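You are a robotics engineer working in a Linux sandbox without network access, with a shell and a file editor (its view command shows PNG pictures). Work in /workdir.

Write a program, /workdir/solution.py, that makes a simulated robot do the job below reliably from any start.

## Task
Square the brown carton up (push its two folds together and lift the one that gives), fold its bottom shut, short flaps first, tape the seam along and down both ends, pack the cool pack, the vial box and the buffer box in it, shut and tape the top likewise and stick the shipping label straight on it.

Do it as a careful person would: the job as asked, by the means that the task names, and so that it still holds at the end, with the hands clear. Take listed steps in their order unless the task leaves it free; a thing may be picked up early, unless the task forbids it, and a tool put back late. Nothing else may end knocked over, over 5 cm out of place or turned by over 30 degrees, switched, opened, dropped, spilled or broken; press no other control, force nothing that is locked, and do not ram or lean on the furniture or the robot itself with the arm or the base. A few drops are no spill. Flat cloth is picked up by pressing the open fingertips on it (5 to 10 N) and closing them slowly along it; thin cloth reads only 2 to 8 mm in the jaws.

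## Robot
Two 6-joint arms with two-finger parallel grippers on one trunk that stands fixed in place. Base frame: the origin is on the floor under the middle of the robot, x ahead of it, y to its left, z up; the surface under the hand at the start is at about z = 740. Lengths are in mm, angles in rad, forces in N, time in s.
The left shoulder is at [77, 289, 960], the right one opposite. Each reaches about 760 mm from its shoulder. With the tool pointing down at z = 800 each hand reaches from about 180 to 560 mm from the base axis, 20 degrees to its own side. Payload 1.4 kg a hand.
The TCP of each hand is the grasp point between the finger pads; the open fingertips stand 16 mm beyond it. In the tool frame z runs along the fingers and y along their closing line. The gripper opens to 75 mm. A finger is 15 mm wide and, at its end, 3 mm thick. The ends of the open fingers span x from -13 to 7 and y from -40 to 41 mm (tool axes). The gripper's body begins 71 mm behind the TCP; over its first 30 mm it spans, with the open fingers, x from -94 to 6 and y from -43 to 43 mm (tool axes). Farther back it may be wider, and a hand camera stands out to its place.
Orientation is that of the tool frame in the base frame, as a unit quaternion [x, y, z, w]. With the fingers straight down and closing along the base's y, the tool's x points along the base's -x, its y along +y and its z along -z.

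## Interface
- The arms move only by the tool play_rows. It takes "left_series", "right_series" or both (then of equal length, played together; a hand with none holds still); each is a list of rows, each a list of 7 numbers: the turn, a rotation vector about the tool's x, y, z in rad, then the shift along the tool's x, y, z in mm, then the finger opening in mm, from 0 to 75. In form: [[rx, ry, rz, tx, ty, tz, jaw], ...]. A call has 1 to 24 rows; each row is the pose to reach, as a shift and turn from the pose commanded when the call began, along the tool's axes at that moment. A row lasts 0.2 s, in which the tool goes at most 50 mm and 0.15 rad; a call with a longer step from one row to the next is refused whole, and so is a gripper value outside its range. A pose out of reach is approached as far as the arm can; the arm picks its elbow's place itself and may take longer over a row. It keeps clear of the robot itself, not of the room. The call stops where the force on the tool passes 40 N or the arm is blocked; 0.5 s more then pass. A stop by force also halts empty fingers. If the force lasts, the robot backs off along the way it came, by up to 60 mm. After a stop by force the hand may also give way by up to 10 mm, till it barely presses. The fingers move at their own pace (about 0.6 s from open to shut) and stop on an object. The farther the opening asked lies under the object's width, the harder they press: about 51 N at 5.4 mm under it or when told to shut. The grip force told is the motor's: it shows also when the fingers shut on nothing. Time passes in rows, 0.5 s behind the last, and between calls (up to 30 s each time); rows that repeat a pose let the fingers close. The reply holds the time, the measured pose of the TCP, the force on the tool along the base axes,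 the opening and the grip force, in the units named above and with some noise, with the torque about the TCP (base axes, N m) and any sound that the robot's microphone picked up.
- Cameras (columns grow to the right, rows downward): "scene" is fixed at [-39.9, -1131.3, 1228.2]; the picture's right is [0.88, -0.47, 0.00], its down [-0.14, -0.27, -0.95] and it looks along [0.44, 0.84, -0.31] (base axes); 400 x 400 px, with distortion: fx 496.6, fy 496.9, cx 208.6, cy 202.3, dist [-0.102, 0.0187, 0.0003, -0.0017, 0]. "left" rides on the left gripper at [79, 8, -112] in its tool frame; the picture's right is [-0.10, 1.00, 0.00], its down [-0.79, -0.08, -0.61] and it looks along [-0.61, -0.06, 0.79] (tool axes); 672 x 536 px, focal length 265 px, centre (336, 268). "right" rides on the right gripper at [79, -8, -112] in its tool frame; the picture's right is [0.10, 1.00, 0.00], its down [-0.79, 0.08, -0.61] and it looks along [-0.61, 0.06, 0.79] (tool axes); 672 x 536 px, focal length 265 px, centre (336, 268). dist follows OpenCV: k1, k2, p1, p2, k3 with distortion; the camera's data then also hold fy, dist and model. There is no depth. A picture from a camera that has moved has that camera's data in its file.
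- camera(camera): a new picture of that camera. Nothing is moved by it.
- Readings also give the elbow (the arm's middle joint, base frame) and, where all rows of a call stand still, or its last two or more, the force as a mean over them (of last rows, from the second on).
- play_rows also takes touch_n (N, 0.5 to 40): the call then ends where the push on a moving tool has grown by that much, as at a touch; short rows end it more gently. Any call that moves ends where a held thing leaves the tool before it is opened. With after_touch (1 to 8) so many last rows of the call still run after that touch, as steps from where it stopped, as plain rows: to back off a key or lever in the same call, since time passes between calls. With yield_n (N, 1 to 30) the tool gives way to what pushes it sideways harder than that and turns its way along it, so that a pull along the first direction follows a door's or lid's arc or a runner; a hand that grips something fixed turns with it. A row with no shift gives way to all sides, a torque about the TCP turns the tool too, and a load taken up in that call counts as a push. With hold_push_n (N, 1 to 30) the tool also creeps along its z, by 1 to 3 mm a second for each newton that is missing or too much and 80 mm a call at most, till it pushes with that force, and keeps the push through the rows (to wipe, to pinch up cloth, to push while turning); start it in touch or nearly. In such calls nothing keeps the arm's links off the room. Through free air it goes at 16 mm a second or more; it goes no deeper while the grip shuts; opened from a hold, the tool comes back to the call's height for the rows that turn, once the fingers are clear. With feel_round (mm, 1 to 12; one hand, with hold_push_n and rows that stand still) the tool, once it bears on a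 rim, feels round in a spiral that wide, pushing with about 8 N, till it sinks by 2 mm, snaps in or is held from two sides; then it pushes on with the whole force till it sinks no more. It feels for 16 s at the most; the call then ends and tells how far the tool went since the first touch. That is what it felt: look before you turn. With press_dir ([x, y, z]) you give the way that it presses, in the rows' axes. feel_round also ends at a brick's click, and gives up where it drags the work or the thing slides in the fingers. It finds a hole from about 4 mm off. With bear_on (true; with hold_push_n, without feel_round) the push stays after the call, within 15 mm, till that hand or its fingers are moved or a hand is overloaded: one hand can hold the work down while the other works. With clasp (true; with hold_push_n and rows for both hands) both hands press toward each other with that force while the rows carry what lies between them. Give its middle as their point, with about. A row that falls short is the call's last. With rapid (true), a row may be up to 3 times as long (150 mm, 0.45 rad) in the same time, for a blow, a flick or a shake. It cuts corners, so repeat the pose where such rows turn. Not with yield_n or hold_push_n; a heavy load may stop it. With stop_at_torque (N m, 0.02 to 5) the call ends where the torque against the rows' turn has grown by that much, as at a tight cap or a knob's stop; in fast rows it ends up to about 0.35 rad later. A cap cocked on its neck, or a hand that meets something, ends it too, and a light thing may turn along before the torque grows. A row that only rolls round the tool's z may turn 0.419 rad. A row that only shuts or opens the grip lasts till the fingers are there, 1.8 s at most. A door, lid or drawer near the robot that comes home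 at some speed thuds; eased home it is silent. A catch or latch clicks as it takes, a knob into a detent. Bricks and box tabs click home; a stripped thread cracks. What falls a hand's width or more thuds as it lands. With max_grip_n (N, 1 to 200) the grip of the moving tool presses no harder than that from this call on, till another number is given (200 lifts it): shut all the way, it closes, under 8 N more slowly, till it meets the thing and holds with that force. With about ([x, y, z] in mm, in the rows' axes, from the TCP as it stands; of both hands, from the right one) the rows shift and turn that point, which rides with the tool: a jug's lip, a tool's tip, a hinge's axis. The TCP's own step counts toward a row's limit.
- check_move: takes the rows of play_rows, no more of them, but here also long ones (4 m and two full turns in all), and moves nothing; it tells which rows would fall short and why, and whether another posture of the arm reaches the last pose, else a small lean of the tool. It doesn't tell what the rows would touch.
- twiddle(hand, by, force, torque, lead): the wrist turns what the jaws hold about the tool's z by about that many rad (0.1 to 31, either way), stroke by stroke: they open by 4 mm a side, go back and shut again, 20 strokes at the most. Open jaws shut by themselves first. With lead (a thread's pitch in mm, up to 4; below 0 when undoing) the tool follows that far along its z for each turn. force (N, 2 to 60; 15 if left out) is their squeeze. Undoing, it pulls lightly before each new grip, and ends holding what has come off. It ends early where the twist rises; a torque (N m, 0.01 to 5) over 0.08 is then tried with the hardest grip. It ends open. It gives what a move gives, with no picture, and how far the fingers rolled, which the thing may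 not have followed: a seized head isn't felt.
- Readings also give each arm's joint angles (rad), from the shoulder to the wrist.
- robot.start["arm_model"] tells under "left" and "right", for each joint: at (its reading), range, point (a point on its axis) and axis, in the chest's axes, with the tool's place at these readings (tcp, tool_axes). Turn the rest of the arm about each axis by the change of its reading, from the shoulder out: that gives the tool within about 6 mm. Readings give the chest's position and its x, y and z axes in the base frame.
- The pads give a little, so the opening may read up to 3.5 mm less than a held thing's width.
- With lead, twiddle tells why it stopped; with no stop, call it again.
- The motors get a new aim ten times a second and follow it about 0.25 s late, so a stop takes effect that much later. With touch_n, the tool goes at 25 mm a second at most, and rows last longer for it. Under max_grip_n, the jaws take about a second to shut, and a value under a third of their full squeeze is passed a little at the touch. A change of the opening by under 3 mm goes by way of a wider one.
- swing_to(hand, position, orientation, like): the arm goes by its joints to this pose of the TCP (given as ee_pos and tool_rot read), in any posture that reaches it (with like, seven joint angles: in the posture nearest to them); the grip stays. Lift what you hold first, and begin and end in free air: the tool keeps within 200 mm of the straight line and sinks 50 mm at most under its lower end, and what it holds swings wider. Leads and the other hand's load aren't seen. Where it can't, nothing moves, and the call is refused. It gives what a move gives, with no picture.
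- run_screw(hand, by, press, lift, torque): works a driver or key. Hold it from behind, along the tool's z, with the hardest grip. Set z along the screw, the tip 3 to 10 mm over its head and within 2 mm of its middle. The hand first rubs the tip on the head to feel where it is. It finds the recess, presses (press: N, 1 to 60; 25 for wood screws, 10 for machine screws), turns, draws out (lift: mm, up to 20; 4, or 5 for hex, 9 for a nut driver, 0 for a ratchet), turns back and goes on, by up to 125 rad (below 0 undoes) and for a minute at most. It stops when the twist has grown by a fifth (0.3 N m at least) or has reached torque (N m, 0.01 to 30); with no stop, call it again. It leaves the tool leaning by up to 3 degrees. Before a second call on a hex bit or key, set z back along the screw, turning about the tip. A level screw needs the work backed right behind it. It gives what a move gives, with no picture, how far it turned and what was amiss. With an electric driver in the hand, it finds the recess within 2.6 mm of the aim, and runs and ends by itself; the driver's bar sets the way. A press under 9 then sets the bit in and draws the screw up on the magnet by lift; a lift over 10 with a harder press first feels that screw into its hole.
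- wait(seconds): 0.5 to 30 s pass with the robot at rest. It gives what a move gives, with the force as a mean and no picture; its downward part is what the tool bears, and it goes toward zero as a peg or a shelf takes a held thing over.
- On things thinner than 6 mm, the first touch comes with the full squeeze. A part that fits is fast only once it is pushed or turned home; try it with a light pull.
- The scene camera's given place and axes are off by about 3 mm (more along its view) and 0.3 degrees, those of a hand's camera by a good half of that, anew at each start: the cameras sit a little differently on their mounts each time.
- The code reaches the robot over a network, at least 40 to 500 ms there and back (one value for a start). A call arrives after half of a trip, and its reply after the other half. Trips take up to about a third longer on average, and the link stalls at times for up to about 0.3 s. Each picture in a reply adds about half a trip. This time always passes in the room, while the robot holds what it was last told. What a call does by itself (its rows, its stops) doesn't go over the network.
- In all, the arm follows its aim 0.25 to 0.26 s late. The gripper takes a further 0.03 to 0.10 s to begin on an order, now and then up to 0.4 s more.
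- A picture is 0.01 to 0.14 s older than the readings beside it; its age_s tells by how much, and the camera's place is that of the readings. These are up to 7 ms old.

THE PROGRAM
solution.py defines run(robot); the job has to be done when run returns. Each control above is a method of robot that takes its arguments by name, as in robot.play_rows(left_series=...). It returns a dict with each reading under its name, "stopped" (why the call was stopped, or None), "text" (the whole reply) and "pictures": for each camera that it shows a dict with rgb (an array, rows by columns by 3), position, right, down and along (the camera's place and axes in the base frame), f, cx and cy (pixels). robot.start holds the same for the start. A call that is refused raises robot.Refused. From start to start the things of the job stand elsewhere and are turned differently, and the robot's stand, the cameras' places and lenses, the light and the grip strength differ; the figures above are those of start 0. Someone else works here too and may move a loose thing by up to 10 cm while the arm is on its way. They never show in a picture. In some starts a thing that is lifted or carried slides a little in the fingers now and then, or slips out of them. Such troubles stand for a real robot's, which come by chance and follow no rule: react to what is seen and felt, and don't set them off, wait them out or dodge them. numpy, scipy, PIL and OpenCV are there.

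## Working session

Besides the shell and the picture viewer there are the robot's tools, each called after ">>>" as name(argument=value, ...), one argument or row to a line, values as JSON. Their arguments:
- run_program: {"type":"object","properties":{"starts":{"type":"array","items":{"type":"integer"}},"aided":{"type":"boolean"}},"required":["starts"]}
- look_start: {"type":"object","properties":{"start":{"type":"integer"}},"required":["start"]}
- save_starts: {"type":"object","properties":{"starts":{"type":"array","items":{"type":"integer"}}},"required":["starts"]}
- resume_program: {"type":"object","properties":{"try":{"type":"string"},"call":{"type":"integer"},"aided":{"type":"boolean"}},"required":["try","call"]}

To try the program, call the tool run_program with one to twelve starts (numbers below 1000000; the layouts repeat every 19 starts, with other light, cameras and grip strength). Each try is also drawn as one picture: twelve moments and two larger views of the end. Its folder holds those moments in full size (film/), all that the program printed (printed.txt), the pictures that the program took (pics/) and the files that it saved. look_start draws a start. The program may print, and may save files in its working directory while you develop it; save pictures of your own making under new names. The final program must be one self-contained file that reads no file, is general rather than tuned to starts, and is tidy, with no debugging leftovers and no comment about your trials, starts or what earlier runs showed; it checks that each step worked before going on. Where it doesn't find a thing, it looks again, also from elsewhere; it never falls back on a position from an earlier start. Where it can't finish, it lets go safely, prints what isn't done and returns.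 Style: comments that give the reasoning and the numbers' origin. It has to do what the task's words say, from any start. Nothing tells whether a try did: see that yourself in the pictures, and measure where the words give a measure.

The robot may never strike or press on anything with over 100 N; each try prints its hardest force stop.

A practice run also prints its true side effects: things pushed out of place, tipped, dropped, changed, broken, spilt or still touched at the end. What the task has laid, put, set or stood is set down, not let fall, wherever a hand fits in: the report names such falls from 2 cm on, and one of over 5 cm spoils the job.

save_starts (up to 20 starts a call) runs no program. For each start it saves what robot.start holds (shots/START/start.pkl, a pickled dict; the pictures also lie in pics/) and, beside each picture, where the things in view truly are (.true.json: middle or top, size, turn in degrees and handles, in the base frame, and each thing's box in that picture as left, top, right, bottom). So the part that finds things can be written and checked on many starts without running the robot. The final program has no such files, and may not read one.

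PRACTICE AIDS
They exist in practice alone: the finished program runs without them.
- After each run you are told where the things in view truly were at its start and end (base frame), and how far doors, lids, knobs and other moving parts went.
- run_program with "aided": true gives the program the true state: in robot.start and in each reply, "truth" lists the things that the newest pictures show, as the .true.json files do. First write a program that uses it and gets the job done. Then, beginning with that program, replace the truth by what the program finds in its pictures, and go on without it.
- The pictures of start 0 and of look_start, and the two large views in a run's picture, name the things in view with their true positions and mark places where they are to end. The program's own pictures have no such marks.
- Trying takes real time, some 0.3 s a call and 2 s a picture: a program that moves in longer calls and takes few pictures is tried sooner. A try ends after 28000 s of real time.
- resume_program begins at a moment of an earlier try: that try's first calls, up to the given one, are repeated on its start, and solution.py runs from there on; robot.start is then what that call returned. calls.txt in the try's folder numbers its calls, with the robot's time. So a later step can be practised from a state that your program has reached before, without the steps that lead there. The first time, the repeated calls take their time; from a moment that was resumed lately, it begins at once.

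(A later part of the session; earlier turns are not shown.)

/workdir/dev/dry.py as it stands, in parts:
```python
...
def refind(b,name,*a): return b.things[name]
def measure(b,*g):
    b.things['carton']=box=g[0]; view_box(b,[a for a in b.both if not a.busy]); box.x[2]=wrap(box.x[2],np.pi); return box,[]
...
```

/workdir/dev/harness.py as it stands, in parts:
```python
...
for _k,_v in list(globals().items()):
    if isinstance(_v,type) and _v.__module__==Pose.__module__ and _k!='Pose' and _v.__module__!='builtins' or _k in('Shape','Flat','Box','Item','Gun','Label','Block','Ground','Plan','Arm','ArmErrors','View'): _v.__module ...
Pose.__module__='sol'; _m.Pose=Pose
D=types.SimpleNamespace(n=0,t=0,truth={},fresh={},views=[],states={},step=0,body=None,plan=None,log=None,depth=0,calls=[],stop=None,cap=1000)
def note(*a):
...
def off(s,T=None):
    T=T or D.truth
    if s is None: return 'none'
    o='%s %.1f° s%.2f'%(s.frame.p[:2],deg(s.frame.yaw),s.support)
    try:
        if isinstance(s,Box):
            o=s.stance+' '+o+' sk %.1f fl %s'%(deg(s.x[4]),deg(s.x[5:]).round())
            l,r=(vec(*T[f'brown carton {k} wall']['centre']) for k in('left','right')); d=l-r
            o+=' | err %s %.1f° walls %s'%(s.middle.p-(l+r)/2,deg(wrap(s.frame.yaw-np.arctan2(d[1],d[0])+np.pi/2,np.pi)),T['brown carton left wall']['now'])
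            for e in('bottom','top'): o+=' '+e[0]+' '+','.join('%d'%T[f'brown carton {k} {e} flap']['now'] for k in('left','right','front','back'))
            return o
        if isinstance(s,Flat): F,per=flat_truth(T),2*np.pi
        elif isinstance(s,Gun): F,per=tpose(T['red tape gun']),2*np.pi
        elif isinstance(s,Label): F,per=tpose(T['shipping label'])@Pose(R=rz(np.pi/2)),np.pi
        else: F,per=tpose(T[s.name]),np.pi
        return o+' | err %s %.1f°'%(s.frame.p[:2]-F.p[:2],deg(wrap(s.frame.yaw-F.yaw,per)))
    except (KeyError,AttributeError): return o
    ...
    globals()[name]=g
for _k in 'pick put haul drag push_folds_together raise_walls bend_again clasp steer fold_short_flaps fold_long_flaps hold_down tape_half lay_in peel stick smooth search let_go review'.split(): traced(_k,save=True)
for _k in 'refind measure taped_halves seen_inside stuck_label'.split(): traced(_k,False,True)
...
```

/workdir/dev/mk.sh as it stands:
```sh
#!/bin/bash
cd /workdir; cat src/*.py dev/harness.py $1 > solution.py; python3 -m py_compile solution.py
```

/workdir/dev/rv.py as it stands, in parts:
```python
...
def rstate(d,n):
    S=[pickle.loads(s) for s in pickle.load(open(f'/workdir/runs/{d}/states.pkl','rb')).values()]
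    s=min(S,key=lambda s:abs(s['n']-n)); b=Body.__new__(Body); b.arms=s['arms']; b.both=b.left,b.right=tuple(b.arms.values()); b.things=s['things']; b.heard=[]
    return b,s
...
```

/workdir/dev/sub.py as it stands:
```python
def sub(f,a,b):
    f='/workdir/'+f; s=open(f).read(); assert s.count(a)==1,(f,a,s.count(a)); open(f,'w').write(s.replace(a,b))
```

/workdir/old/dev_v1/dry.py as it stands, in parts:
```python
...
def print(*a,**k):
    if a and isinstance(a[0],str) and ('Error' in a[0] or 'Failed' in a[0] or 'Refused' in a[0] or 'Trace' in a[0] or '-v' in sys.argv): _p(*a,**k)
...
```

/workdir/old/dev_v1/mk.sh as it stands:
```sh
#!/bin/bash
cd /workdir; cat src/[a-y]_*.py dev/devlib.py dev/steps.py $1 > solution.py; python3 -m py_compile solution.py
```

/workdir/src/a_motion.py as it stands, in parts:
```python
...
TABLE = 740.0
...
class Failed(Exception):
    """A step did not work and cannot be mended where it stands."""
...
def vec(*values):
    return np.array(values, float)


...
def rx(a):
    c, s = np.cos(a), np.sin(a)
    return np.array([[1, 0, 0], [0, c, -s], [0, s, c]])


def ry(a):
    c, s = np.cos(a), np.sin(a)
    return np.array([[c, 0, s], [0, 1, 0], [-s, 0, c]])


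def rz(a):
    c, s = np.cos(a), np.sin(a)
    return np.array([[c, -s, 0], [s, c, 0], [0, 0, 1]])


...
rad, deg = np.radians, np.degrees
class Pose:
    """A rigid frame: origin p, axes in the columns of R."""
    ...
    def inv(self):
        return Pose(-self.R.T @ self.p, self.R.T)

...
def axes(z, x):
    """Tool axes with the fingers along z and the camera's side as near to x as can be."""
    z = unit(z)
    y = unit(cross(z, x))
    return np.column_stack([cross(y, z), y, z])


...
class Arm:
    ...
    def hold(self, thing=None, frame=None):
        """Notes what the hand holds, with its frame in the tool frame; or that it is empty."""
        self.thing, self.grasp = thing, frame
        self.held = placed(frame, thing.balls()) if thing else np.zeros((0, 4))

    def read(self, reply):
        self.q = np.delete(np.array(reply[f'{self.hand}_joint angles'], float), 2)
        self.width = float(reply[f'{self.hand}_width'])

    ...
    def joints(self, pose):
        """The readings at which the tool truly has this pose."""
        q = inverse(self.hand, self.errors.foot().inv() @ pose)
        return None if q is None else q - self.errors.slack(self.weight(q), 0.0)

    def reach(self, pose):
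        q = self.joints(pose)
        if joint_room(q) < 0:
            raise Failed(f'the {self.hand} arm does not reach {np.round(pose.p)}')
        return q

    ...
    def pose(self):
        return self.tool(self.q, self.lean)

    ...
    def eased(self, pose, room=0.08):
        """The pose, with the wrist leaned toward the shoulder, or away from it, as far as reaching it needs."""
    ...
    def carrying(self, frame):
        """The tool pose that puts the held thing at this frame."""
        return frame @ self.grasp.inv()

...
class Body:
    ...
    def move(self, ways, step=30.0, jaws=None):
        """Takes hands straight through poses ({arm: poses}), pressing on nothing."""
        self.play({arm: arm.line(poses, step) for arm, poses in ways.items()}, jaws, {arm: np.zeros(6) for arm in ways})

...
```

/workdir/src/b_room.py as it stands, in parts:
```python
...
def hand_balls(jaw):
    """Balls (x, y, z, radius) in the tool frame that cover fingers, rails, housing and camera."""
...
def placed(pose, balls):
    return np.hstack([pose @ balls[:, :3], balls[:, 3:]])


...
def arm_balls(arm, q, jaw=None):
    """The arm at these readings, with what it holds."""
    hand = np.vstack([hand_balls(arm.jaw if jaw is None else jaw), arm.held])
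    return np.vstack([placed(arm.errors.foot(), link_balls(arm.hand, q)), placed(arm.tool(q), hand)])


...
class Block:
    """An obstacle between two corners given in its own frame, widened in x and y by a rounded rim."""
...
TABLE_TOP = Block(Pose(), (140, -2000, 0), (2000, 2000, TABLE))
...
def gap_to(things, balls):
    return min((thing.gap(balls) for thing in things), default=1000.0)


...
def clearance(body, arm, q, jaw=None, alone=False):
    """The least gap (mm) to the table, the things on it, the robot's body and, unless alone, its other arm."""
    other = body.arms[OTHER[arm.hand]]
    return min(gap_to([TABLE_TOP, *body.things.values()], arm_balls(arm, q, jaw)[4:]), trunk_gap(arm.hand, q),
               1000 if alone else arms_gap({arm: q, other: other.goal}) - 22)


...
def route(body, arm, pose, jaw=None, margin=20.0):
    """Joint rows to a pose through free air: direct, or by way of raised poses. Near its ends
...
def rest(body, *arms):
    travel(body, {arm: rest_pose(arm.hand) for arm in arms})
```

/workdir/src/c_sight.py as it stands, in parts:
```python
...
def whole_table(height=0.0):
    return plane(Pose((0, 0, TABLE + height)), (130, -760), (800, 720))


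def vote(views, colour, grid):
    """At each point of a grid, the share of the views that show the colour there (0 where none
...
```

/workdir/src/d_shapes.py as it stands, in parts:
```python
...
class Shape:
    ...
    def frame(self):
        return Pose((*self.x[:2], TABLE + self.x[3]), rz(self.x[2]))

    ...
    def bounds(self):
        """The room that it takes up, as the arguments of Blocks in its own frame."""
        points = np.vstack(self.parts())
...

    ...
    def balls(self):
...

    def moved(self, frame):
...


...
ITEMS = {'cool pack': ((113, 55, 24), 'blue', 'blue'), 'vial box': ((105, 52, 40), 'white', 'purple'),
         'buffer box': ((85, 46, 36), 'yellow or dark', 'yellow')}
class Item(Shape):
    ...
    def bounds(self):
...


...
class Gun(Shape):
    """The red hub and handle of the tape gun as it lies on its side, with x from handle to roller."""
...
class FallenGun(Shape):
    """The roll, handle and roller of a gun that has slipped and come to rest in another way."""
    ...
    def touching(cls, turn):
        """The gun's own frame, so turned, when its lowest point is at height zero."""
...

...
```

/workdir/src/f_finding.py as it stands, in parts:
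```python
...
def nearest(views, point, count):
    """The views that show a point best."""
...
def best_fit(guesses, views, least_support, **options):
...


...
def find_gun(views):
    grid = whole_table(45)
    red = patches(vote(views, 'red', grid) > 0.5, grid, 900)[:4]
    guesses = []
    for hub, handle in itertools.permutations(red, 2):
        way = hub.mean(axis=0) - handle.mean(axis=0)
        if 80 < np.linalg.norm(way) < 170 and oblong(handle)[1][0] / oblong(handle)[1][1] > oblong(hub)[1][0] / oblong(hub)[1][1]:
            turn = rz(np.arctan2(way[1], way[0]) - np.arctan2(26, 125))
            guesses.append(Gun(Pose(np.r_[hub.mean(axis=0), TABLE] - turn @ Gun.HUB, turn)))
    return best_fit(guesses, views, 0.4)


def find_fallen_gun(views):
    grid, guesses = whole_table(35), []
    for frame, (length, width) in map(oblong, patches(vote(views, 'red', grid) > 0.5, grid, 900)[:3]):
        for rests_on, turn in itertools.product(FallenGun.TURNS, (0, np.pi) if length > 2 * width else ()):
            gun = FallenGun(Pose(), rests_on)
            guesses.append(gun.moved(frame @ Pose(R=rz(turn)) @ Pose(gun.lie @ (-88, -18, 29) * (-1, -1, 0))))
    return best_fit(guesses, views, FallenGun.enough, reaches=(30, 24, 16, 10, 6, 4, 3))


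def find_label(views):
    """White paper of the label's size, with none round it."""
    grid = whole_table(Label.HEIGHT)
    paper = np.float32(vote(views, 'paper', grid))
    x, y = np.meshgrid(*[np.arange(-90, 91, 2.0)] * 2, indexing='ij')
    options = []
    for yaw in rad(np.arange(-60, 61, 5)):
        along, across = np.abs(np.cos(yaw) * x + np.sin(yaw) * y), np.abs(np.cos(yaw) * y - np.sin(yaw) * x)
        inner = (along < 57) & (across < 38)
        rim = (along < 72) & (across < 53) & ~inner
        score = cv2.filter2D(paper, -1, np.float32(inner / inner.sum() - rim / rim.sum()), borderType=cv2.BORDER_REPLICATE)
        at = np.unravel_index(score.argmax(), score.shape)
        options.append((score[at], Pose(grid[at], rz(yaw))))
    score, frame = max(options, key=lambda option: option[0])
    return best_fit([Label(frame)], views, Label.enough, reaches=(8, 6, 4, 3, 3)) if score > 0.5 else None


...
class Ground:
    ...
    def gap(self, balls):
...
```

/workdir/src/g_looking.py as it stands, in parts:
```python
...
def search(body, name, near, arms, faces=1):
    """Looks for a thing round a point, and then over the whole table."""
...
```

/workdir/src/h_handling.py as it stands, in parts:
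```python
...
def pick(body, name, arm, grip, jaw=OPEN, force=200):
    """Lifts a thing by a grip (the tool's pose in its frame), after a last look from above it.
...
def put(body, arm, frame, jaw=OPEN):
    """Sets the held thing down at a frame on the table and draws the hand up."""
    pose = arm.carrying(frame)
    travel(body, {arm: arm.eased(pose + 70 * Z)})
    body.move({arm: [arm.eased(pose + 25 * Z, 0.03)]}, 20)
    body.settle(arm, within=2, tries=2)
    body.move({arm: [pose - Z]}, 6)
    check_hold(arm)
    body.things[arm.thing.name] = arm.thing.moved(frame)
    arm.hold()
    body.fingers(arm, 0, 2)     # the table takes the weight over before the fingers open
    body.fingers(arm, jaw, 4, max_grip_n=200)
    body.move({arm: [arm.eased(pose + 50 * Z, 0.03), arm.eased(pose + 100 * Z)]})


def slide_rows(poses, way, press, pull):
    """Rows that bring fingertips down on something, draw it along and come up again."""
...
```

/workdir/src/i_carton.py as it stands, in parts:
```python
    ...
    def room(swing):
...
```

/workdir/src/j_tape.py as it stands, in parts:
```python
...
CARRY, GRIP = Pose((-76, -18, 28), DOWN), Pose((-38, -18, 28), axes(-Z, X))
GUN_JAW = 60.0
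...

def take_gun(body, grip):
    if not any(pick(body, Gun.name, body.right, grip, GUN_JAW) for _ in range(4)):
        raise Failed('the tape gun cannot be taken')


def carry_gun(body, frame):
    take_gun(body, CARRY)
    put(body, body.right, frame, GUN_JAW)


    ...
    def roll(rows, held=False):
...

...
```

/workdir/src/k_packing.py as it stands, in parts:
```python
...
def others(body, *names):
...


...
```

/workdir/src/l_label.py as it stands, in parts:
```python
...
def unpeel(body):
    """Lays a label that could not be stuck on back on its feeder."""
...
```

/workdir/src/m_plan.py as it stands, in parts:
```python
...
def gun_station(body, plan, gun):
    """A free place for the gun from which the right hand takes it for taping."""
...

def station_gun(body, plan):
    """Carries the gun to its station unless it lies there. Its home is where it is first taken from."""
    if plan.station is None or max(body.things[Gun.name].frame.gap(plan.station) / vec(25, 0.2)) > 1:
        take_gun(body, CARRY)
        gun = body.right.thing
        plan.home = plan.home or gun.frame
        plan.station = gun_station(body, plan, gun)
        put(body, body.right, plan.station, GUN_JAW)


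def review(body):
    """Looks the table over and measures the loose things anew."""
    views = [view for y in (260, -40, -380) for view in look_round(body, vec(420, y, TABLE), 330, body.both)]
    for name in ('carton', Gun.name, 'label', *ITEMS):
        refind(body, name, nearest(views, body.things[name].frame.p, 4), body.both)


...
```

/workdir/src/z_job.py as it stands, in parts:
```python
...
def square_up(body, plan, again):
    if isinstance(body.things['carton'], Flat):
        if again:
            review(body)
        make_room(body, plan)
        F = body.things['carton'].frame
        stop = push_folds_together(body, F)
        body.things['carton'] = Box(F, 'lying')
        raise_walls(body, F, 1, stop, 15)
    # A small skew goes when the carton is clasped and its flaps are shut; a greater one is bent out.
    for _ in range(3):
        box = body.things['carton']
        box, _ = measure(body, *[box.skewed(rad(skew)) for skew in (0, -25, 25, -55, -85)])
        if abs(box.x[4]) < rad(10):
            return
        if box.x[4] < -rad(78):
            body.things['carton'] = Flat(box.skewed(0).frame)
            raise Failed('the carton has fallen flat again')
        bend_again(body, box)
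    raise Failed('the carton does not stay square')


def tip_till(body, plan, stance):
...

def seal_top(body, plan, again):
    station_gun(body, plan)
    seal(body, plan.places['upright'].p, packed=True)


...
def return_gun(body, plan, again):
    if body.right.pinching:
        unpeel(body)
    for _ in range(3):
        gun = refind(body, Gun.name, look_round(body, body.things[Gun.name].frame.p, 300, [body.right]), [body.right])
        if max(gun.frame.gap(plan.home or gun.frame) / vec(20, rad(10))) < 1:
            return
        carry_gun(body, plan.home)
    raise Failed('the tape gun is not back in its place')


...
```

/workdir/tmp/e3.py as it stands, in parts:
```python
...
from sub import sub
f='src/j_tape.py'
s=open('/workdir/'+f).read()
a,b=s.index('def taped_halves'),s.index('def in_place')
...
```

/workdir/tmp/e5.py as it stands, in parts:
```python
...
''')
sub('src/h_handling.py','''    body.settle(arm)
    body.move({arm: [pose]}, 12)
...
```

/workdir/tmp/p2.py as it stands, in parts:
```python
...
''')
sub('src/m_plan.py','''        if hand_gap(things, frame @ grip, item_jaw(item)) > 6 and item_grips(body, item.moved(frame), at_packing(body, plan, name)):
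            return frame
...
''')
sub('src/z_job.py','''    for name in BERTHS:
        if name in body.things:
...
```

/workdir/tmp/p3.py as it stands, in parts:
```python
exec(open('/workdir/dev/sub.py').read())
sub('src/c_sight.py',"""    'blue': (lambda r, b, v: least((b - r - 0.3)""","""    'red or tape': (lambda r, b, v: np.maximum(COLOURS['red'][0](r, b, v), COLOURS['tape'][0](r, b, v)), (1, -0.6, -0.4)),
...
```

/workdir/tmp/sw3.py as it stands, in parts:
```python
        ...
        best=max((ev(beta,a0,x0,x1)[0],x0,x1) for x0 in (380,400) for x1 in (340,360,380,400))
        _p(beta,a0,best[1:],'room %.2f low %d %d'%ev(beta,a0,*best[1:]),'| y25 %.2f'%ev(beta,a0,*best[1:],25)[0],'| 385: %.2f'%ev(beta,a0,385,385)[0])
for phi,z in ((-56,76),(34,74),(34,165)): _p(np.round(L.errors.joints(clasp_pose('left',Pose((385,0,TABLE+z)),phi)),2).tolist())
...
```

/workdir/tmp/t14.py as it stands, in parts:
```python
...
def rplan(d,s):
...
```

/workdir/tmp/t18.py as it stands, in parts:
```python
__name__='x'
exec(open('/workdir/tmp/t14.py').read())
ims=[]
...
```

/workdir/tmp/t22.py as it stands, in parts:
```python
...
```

View /workdir/tmp/m.png

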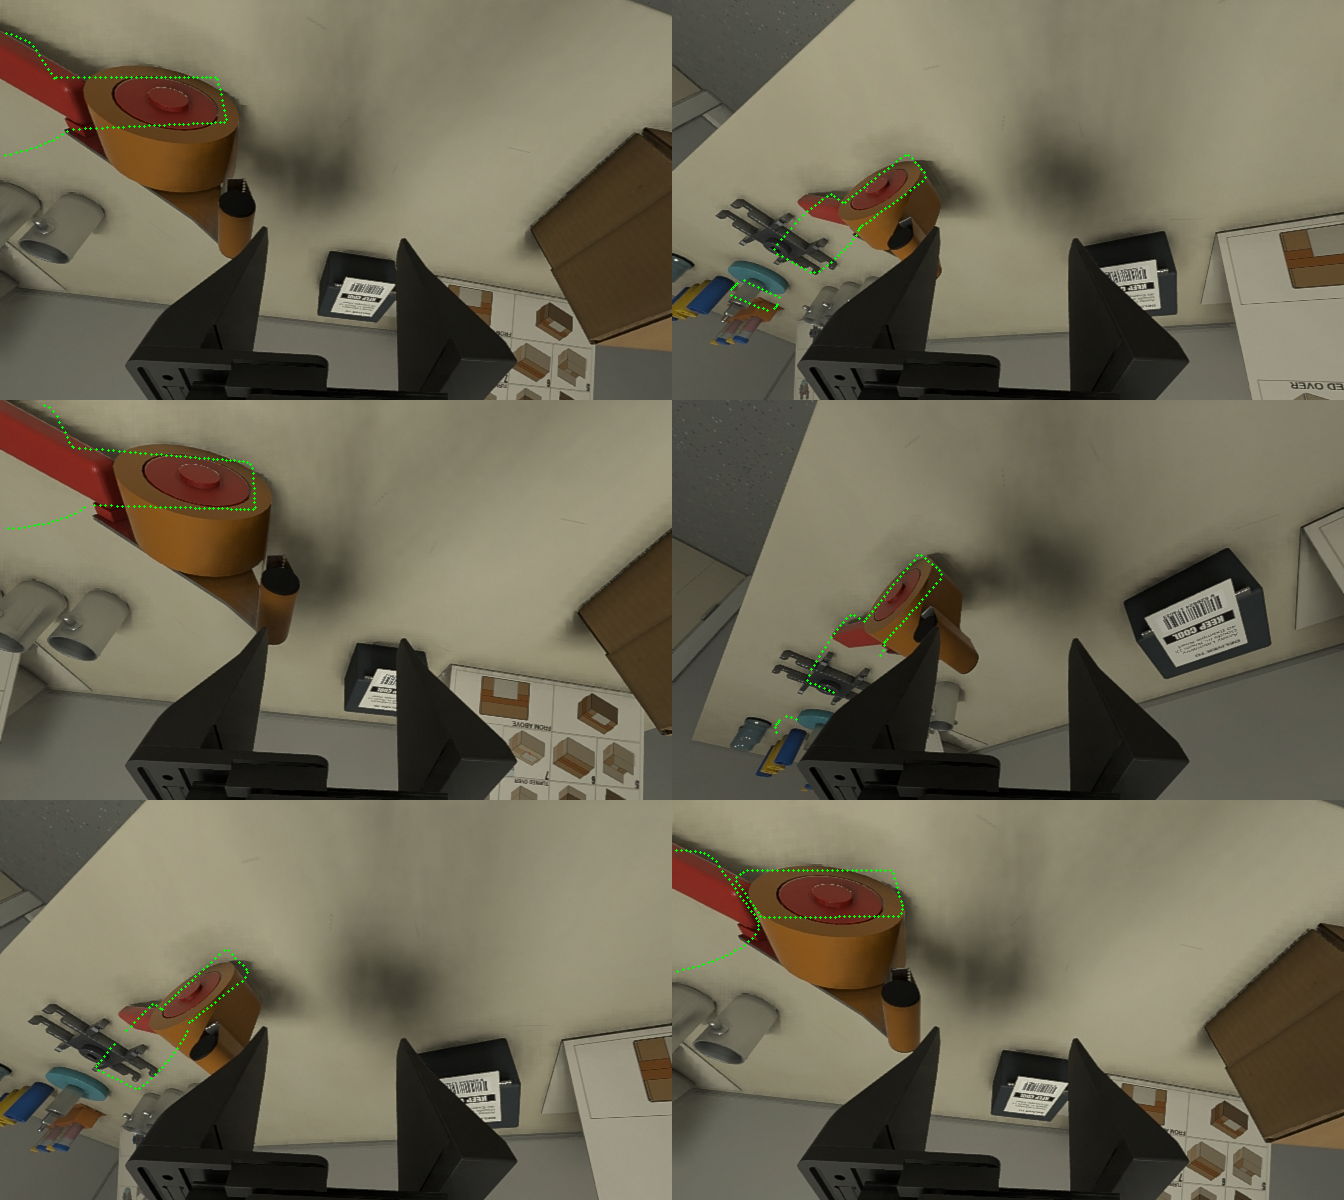

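```bash
cd /workdir && cat > tmp/e1.py <<'EOF'
exec(open('/workdir/dev/sub.py').read())
s=open('/workdir/src/f_finding.py').read()
a=s.index('def find_fallen_gun'); b=s.index('def find_label')
s=s[:a]+'''def find_fallen_gun(views):
    """For each way to rest, lays points inside its handle, roll and roller over the table at all angles."""
    inside = np.array([(x, y, 29) for x, y in ((-145, -18), (-95, -18), (-45, -18), (83, 8), (37, 54), (37, -38), (-9, 8), (143, -52))])
    guesses = []
    for rests_on in FallenGun.TURNS:
        points, options = FallenGun(Pose(), rests_on).lie @ inside, []
        shares = [vote(views, 'red' if k < 3 else 'red or tape', whole_table(point[2])) for k, point in enumerate(points)]
        for turn in map(rz, rad(np.arange(0, 360, 12))):
            score = cv2.blur(sum(np.roll(share, np.int32(-(turn @ point)[:2] / 2), (0, 1)) for share, point in zip(shares, points)), (7, 7))
            options.append((score.max(), np.unravel_index(score.argmax(), score.shape), turn))
        for _, at, turn in sorted(options, key=lambda option: -option[0])[:3]:
            guesses.append(FallenGun(Pose(whole_table()[at], turn), rests_on))
    return best_fit(guesses, views, FallenGun.enough)


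'''+s[b:]
open('/workdir/src/f_finding.py','w').write(s)
EOF
python3 tmp/e1.py && dev/mk.sh && time python3 tmp/t22.py 076_start1 337 341 392
```

```text
337 [(array([ 391., -676.,  740.]), np.float64(41.0), array([119.,  64.])), (array([ 387., -578.,  740.]), np.float64(90.0), array([88., 42.]))]
   [('flat', np.float64(0.29))]
   [('roll', np.float64(0.65)), ('roll', np.float64(0.48)), ('roll', np.float64(0.51)), ('roller', np.float64(0.29)), ('roller', np.float64(0.3)), ('roller', np.float64(0.26)), ('hub', np.float64(0.23)), ('hub', np.float64(0.23)), ('hub', np.float64(0.24))]
   [ 393.5 -606.1  788.7] 83.0022855832891 [{'centre': [387.0, -599.0, 789.0], 'yaw': 82.0, 'tilt': 90}]
341 [(array([ 397., -687.,  740.]), np.float64(67.0), array([105.,  69.])), (array([ 383., -576.,  740.]), np.float64(90.0), array([84., 34.]))]
   [('flat', np.float64(0.3))]
   [('roll', np.float64(0.72)), ('roll', np.float64(0.55)), ('roll', np.float64(0.21)), ('roller', np.float64(0.33)), ('roller', np.float64(0.35)), ('roller', np.float64(0.33)), ('hub', np.float64(0.24)), ('hub', np.float64(0.22)), ('hub', np.float64(0.2))]
   [ 393.4 -605.9  788.6] 82.83652742334341 [{'centre': [387.0, -599.0, 789.0], 'yaw': 82.0, 'tilt': 90}]
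392 [(array([ 405., -692.,  740.]), np.float64(69.0), array([95., 74.])), (array([ 385., -584.,  740.]), np.float64(98.0), array([91., 38.]))]
   [('flat', np.float64(0.28))]
   [('roll', np.float64(0.67)), ('roll', np.float64(0.65)), ('roll', np.float64(0.54)), ('roller', np.float64(0.28)), ('roller', np.float64(0.24)), ('roller', np.float64(0.12)), ('hub', np.float64(0.31)), ('hub', np.float64(0.31)), ('hub', np.float64(0.07))]
   [ 395.1 -608.1  788.7] 87.21255394400721 [{'centre': [388.0, -602.0, 789.0], 'yaw': 86.0, 'tilt': 90}]
real	0m10.055s
user	0m9.028s
sys	0m0.514s
```

View /workdir/tmp/m.png

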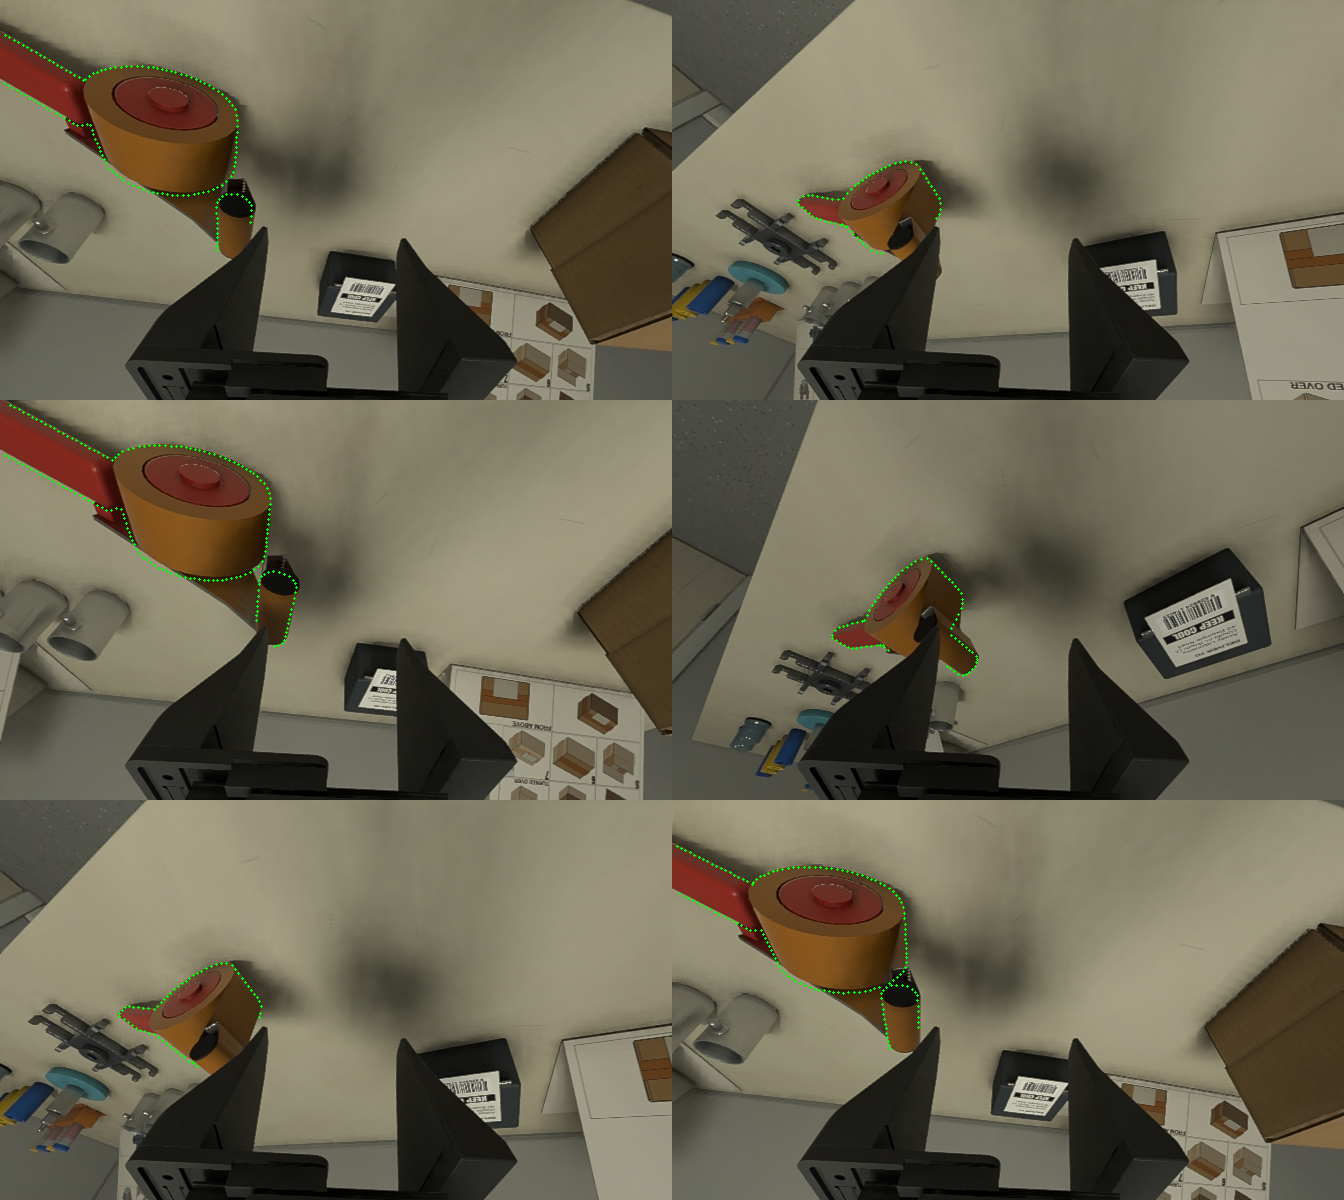

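```bash
cd /workdir && cat > tmp/e2.py <<'EOF'
exec(open('/workdir/dev/sub.py').read())
sub('src/f_finding.py',"""    return best_fit(guesses, views, 0.4)


def find_fallen""","""    return best_fit(guesses, views, 0.4) or find_fallen_gun(views)


def find_fallen""")
sub('src/h_handling.py',"""    body.move({arm: [arm.eased(pose + 50 * Z, 0.03), arm.eased(pose + 100 * Z)]})


def slide_rows""","""    out = pose - 50 * pose.R[:, 2]
    body.move({arm: [arm.eased(out, 0.03), arm.eased(out + 50 * Z)]})


def slide_rows""")
sub('src/h_handling.py','at a frame on the table and draws the hand up.','at a frame on the table and draws the hand back and up.')
sub('src/j_tape.py',"""def take_gun(body, grip):
    if not any(pick(body, Gun.name, body.right, grip, GUN_JAW) for _ in range(4)):
        raise Failed('the tape gun cannot be taken')


def carry_gun(body, frame):
    take_gun(body, CARRY)
    put(body, body.right, frame, GUN_JAW)
""","""def take_gun(body, *grips):
    \"\"\"By the first of these grips that is in reach.\"\"\"
    for _ in range(4):
        gun = body.things[Gun.name]
        grip = max(grips, key=lambda grip: min(body.right.room(gun.frame @ grip), 0.05))
        if isinstance(gun, Gun) and pick(body, Gun.name, body.right, grip, GUN_JAW):
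            return
    raise Failed('the tape gun cannot be taken')
""")
sub('src/m_plan.py',"""def station_gun(body, plan):
    \"\"\"Carries the gun to its station unless it lies there. Its home is where it is first taken from.\"\"\"
    if plan.station is None or max(body.things[Gun.name].frame.gap(plan.station) / vec(25, 0.2)) > 1:
        take_gun(body, CARRY)
        gun = body.right.thing
        plan.home = plan.home or gun.frame
        plan.station = gun_station(body, plan, gun)
        put(body, body.right, plan.station, GUN_JAW)
""","""def roll_gun(body, plan):
    \"\"\"Takes a fallen gun by its handle and sets it down at a free place, rolled a quarter turn
    toward its side. The table keeps the hand 22 degrees short of that; the gun sinks the rest.\"\"\"
    right, gun, things = body.right, body.things[Gun.name], others(body, Gun.name)
    turn = {'roll': rx(-rad(22)), 'roller': rx(rad(22)), 'hub': FallenGun.TURNS['roll'] @ rx(-rad(22))}[gun.rests_on]
    rolled = gun.touching(turn) @ gun.lie.inv()
    footprint = np.vstack([Gun(Pose()).balls(), placed(rolled, gun.balls())])
    grips = [Pose(gun.lie @ (x, -18, 29), ry(rad(lean)) @ axes(-Z, side * X))
             for x, side, lean in ((-55, 1, 0), (-76, 1, -20), (-76, -1, -25), (-100, -1, -10))]

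    def freedom(pose):
        if min(right.room(pose), right.room(pose + 25 * Z)) < 0.04:
            return -1000
        return min(clearance(body, right, right.joints(pose), GUN_JAW, alone=True), 15) + 40 * min(right.room(pose), 0.3)

    body.things.pop(Gun.name)
    places = [Pose((x, y, TABLE), rz(rad(yaw))) for x in range(240, 561, 32) for y in range(-580, -239, 34) for yaw in range(0, 360, 15)]
    gaps = [min(gap_to(things, placed(place, footprint)), plan.ground.gap(placed(place, footprint)) + 5, 30) for place in places]
    options = [(gap + freedom(place @ rolled @ grip) + freedom(gun.frame @ grip), grip, place)
               for grip in grips if freedom(gun.frame @ grip) > 0 for gap, place in zip(gaps, places) if gap > 8]
    body.things[Gun.name] = gun
    merit, grip, place = max(options, key=lambda option: option[0], default=(-1, None, None))
    if merit < 0:
        raise Failed('the tape gun has fallen where it cannot be picked up')
    if pick(body, Gun.name, right, grip, GUN_JAW):
        put(body, right, place @ rolled, GUN_JAW)
        body.things[Gun.name] = gun.moved(place)


def recover_gun(body, plan):
    \"\"\"Looks for the gun from afar, in case it has slipped, and gets it to lie on its side.\"\"\"
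    for _ in range(6):
        for _ in range(2):      # the second time with the cameras aimed right at it
            gun = body.things[Gun.name] = search(body, Gun.name, body.things[Gun.name].frame.p, [body.right])
        if isinstance(gun, Gun):
            return
        roll_gun(body, plan)
    raise Failed('the tape gun does not lie on its side')


def station_gun(body, plan):
    \"\"\"Carries the gun to its station unless it lies there. Its home is where it is first taken from.\"\"\"
    if plan.station is None or max(body.things[Gun.name].frame.gap(plan.station) / vec(25, 0.2)) > 1:
        try:
            take_gun(body, CARRY, GRIP)
        finally:
            plan.home = plan.home or body.right.thing and body.right.thing.frame
        station = gun_station(body, plan, body.right.thing)
        put(body, body.right, station, GUN_JAW)
        plan.station = station
""")
sub('src/m_plan.py',"""    for name in ('carton', Gun.name, 'label', *ITEMS):
        refind(body, name, nearest(views, body.things[name].frame.p, 4), body.both)
""","""    for name in ('carton', Gun.name, 'label', *ITEMS):
        refind(body, name, nearest(views, body.things[name].frame.p, 4), body.both)
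""")
sub('src/z_job.py',"""        if again:
            review(body)
""","""        if again:
            review(body)
            if isinstance(body.things[Gun.name], FallenGun):
                recover_gun(body, plan)
""")
sub('src/z_job.py',"""    if again:
        measure(body, body.things['carton'])
    tip_till(body, plan, 'stilts')""","""    if again:
        measure(body, body.things['carton'])
        recover_gun(body, plan)
    tip_till(body, plan, 'stilts')""")
sub('src/z_job.py',"""def seal_top(body, plan, again):
""","""def seal_top(body, plan, again):
    if again:
        recover_gun(body, plan)
""")
sub('src/z_job.py',"""        unpeel(body)
    for _ in range(3):""","""        unpeel(body)
    if again:
        recover_gun(body, plan)
    for _ in range(3):""")
sub('src/z_job.py',"""        carry_gun(body, plan.home)
""","""        if body.right.room(gun.frame @ CARRY) < 0.05:
            station_gun(body, plan)
        take_gun(body, CARRY)
        put(body, body.right, plan.home, GUN_JAW)
""")
sub('dev/harness.py',"search let_go review'","search let_go review roll_gun recover_gun'")
sub('dev/harness.py',"('Shape','Flat',","('Shape','FallenGun','Flat',")
sub('dev/harness.py',"        elif isinstance(s,Gun): F","        elif isinstance(s,FallenGun): return s.rests_on+' '+o+' | true %s'%{k:T['red tape gun'][k] for k in('centre','yaw','tilt')}\n        elif isinstance(s,Gun): F")
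EOF
python3 tmp/e2.py && dev/mk.sh && cat tmp/t14.py | head -30 && dev/lg.sh 076 1 300 345; cat dev/data.py | head -30
```

```text
exec(open('/workdir/dev/rv.py').read())
def rplan(d,s):
    plan=Plan.__new__(Plan); vars(plan).update(s['plan']); plan.ground=Ground.__new__(Ground); plan.ground.grid=whole_table()
    room,plan.zone=pickle.load(open(f'/workdir/runs/{d}/plan.pkl','rb')); plan.ground.room=room.astype(np.float32); return plan
def chart(b,plan,extra=()):
    im=np.dstack([np.uint8(plan.ground.room>0)*120]*3)
    def dots(balls,c):
        for p,r in zip(plan.ground.cells(balls),balls[:,3]): cv2.circle(im,(int(p[1]),int(p[0])),int(r/2),c,1)
    dots(plan.zone,(200,80,80))
    for k,t in b.things.items(): dots(placed(t.frame,t.balls()) if isinstance(t,Shape) else t.balls(),(0,255,0) if k in ITEMS else (255,255,0))
    for e in extra: dots(e,(0,200,255))
    return cv2.resize(im[::-1,::-1],None,fx=1.6,fy=1.6)
if __name__=='__main__':
    d='075_start15'; b,s=rstate(d,156); plan=rplan(d,s)
    for k in ITEMS: print(k,b.things[k].frame.p,deg(b.things[k].x[2]),b.things[k].gap(plan.zone),packable(b,plan,k),len(item_grips(b,b.things[k],others(b,k))))
    save([chart(b,plan)],1)
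#306 t688 = measure (from 303) stilts [381.7 1.1] 4.1° s0.92 sk -1.8 fl [90. 90. 91. 90.] | err [-0.3 -5.4 0.6] 0.5° walls 88.1 b 90,90,90,90 t 0,0,0,0
#306 t688 = taped_halves True False
#306 t688 > hold_down 
#308 t695 confirm carton s0.94 [0.8 1.3] s0.93 [0.8 1.3] || err [-0.3 -5.4 0.6] 0.5°
#312 t702 > tape_half 
#318 t714 confirm tape gun s0.94 [ 0.2 -0.1] s0.94 [ 0.2 -0.1] || err [ 4.1 -5.8] 1.2°
#323 t725 STOPPED stopped in row 11 (right hand): the held thing left the tool
#325 t727 FAILED stopped in row 11 (right hand): the held thing left the tool play:433 < move:437 < tape_half:2075 < seal:2160 < seal_bottom:2687
#333 t744 = measure (from 330) stilts [381.5 1.1] 4.2° s0.97 sk -1.7 fl [90. 90. 90. 89.] | err [-0.5 -5.4 0.5] 0.6° walls 88.1 b 90,90,90,90 t 0,0,0,0
#335 t750 > search tape gun [ 400.7 -417. 740. ] 1
exec(open('/workdir/dev/lib.py').read())
from PIL import Image
class Stub:
    def __init__(s,start): s.start=start
def load(run):
    log=pickle.load(open(f'/workdir/runs/{run}/log.pkl','rb')); S=pickle.load(open(f'/workdir/runs/{run}/shots.pkl','rb'))
    files=[f for f in sorted(glob.glob(f'/workdir/runs/{run}/pics/*.png')) if '/000_' not in f]
    b=Body(Stub(log[0])); V=[]; T={}
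    for d in log:
        for t in d.get('truth') or []: T[t['name']]=t
    for v,f in zip(S,files):
        a=b.arms[v['cam']]; a.lean=v['lean']; o=b.arms[OTHER[a.hand]]; o.q=v['other']; a.width=75
        V.append(View(b,a,dict(v['raw'],rgb=np.array(Image.open(f).convert('RGB')))))
    return b,V,T
def save(ims,cols,f='/workdir/tmp/m.png',scale=1):
    ims=list(ims); ims+= [np.zeros_like(ims[0])]*(-len(ims)%cols)
    W=np.vstack([np.hstack(ims[i:i+cols]) for i in range(0,len(ims),cols)])
    Image.fromarray(cv2.resize(W.astype(np.uint8),None,fx=scale,fy=scale,interpolation=cv2.INTER_AREA)).save(f)
def plan_grid(x0=120,x1=800,y0=-760,y1=700,s=2.,z=TABLE):
    A,B=np.meshgrid(np.arange(x1,x0,-s),np.arange(y1,y0,-s),indexing='ij'); return np.dstack([A,B,np.full_like(A,z)])
def median_ortho(V,G):
    S=[]
    for v in V:
        im,ok=v.sample(v.rgb,G); im=im.astype(np.float32); im[~ok]=np.nan; S.append(im)
    import warnings; warnings.simplefilter('ignore')
    return np.nan_to_num(np.nanmedian(S,0))
def loadcal(n,key='P'):
    b,V,T=load(f'{RUNS[n]}_start{n}'); P,x=pickle.load(open(f'/workdir/tmp/{key}_{n}.pkl','rb'))
    for h in x: b.arms[h].errors.x=x[h].copy()
    for v in V: v.update()
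```

```bash
cd /workdir && cat > tmp/t23.py <<'EOF'
import sys
src=open('/workdir/tmp/t14.py').read().split("if __name__")[0]; exec(src)
d='076_start1'; b,s=rstate(d,337); plan=rplan(d,s)
print(s['n'],{k:getattr(t,'frame').p.round() for k,t in b.things.items()})
import time
def pick(body,name,arm,grip,jaw):
    g=body.things.pop(name); arm.hold(g,grip.inv()); arm.goal=arm.joints(arm.eased(g.frame@grip+70*Z)); print('  grip',grip.p.round(),grip.R[:,0].round(1),'room %.2f'%arm.room(g.frame@grip), 'own gap',[round(Block(g.frame,*bb).gap(placed(g.frame@grip,hand_balls(60)))) for bb in g.bounds()]); return True
def put(body,arm,frame,jaw):
    pose=arm.carrying(frame); g=arm.thing
    rows=route(body,arm,arm.eased(pose+70*Z))
    arm.hold(); print('  put',frame.p.round(),deg(frame.yaw).round(),'room %.2f'%arm.room(pose),'clear %.0f'%clearance(body,arm,arm.joints(pose),60,True),len(rows), 'tool',pose.p.round(),pose.R[:,2].round(1))
for r,p,yaw in [('roll',(387,-599),82)]+[(r,(400,-470),y) for r in FallenGun.TURNS for y in (0,90,180,270)]:
    b.things[Gun.name]=FallenGun(Pose((*p,TABLE),rz(rad(yaw))),r); t0=time.time(); print(r,yaw)
    try: roll_gun(b,plan)
    except Failed as e: print('  ',e); b.right.hold()
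print(time.time()-t0)
EOF
python3 tmp/t23.py
```

```text
330 {'carton': array([382.,   1., 740.]), 'label': array([ 613., -328.,  740.]), 'cool pack': array([566., 286., 739.]), 'leaflet': array([615.,  16., 740.]), 'vial box': array([307., 249., 740.]), 'buffer box': array([418., 338., 740.]), 'tape gun': array([ 401., -417.,  740.])}
roll 82Traceback (most recent call last):
  File "/workdir/tmp/t23.py", line 14, in <module>
    try: roll_gun(b,plan)
         ~~~~~~~~^^^^^^^^
  File "<string>", line 2957, in g
  File "<string>", line 2917, in keep
AttributeError: 'types.SimpleNamespace' object has no attribute 'key'
```

```bash
cd /workdir && sed -i 's/D=types.SimpleNamespace(n=0,/D=types.SimpleNamespace(key=None,n=0,/' dev/harness.py && dev/mk.sh && python3 tmp/t23.py
```

```text
330 {'carton': array([382.,   1., 740.]), 'label': array([ 613., -328.,  740.]), 'cool pack': array([566., 286., 739.]), 'leaflet': array([615.,  16., 740.]), 'vial box': array([307., 249., 740.]), 'buffer box': array([418., 338., 740.]), 'tape gun': array([ 401., -417.,  740.])}
roll 82
  grip [-58.  29.  46.] [1. 0. 0.] room 0.43 own gap [27, 9, 46]
  put [ 426. -625.  743.] 170.0 room 0.30 clear 16 16 tool [ 483. -602.  794.] [-0.1 -0.9 -0.3]
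roll 0
   the tape gun has fallen where it cannot be picked up
roll 90
  grip [-58.  29.  46.] [1. 0. 0.] room 0.68 own gap [27, 9, 46]
  put [ 426. -625.  743.] 170.0 room 0.30 clear 16 16 tool [ 483. -602.  794.] [-0.1 -0.9 -0.3]
roll 180
  grip [-58.  29.  46.] [1. 0. 0.] room 0.40 own gap [27, 9, 46]
  put [ 426. -625.  743.] 170.0 room 0.30 clear 16 12 tool [ 483. -602.  794.] [-0.1 -0.9 -0.3]
roll 270
  grip [-58.  29.  46.] [1. 0. 0.] room 0.37 own gap [27, 9, 46]
  put [ 426. -625.  743.] 170.0 room 0.30 clear 16 15 tool [ 483. -602.  794.] [-0.1 -0.9 -0.3]
roller 0
  grip [-73. -29.  19.] [-0.9  0.  -0.4] room 0.15 own gap [3, 9, 178]
  put [ 502. -588.  743.] 9.0 room 0.45 clear 2 13 tool [ 430. -592.  780.] [ 0.5 -0.8 -0.4]
roller 90
  grip [-52. -29.  21.] [1. 0. 0.] room 0.55 own gap [0, 9, 129]
  put [ 448. -619.  743.] 24.0 room 0.30 clear 3 28 tool [ 398. -631.  780.] [ 0.4 -0.9 -0.4]
roller 180
  grip [-52. -29.  21.] [1. 0. 0.] room 0.52 own gap [0, 9, 129]
  put [ 448. -619.  743.] 24.0 room 0.30 clear 3 30 tool [ 398. -631.  780.] [ 0.4 -0.9 -0.4]
roller 270
  grip [-52. -29.  21.] [1. 0. 0.] room 0.32 own gap [0, 9, 129]
  put [ 448. -619.  743.] 24.0 room 0.30 clear 3 50 tool [ 398. -631.  780.] [ 0.4 -0.9 -0.4]
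hub 0
   the tape gun has fallen where it cannot be picked up
hub 90
  grip [-55.  18.  29.] [1. 0. 0.] room 0.67 own gap [30, 16, 111]
  put [ 475. -376.  783.] -120.0 room 0.55 clear -16 33 tool [ 488. -313.  789.] [ 0.7 -0.6 -0.3]
hub 180
  grip [-55.  18.  29.] [1. 0. 0.] room 0.44 own gap [30, 16, 111]
  put [ 475. -376.  783.] -120.0 room 0.55 clear -16 20 tool [ 488. -313.  789.] [ 0.7 -0.6 -0.3]
hub 270
  grip [-100.   18.   29.] [-1.   0.  -0.2] room 0.66 own gap [37, 16, 163]
  put [ 484. -631.  783.] -150.0 room 0.38 clear -7 14 tool [ 563. -562.  773.] [ 0.2 -0.9 -0.3]
50.04813551902771
```

```bash
cd /workdir && cat > tmp/e3.py <<'EOF'
s=open('/workdir/src/m_plan.py').read()
a=s.index('def roll_gun'); b=s.index('def recover_gun')
s=s[:a]+'''def roll_gun(body, plan):
    """Takes a fallen gun by its handle and sets it down at a free place, rolled a quarter turn
    toward its side. The table keeps the hand 22 degrees short of that; the gun sinks the rest."""
    right, gun, things = body.right, body.things[Gun.name], others(body, Gun.name)
    turn = {'roll': rx(-rad(22)), 'roller': rx(rad(22)), 'hub': FallenGun.TURNS['roll'] @ rx(-rad(22))}[gun.rests_on]
    rolled = gun.touching(turn) @ gun.lie.inv()
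    footprint = np.vstack([Gun(Pose()).balls(), placed(rolled, gun.balls())])

    def freedom(pose):
        room = min(right.room(pose), right.room(pose + 25 * Z))
        return 50 * min(room, 0.3) if room > 0.04 and gap_to([TABLE_TOP, *things], arm_balls(right, right.joints(pose), GUN_JAW)[4:]) > 1 else -1000

    def merit(place):
        balls = placed(place, footprint)
        gap = min(gap_to(things, balls), plan.ground.gap(balls) + 5, 30)
        return gap - 0.03 * np.linalg.norm(place.p - (400, -430, TABLE)) + max(freedom(place @ CARRY), freedom(place @ GRIP)) if gap > 8 else -1000

    grips = [Pose(gun.lie @ (x, -18, 29), ry(rad(lean)) @ axes(-Z, side * X)) for x in (-55, -76, -100) for side in (1, -1) for lean in (0, -12, -25)]
    grips = [grip for grip in grips if freedom(gun.frame @ grip) > 0 and Block(Pose(), *gun.bounds()[0]).gap(placed(grip, hand_balls(GUN_JAW))) > 3]
    places = [(merit(place), place) for place in (Pose((x, y, TABLE), rz(rad(yaw))) for x in range(240, 561, 32)
                                                  for y in range(-580, -239, 34) for yaw in range(0, 360, 15))]
    # The nearer the grip is to the roll, the less the gun's weight twists it.
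    options = [(worth + freedom(place @ rolled @ grip) + freedom(gun.frame @ grip) + 0.2 * grip.p[0], grip, place)
               for worth, place in places if worth > 0 for grip in grips]
    worth, grip, place = max(options, key=lambda option: option[0], default=(-1000, None, None))
    if worth < -500:
        raise Failed('the tape gun has fallen where it cannot be picked up')
    if pick(body, Gun.name, right, grip, GUN_JAW):
        put(body, right, place @ rolled, GUN_JAW)
        body.things[Gun.name] = gun.moved(place)


'''+s[b:]
open('/workdir/src/m_plan.py','w').write(s)
EOF
python3 tmp/e3.py && dev/mk.sh && python3 tmp/t23.py
```

```text
Still running in the background as job /tmp/bash_jobs.1000/9c802f6153bd (pid 13721).
```

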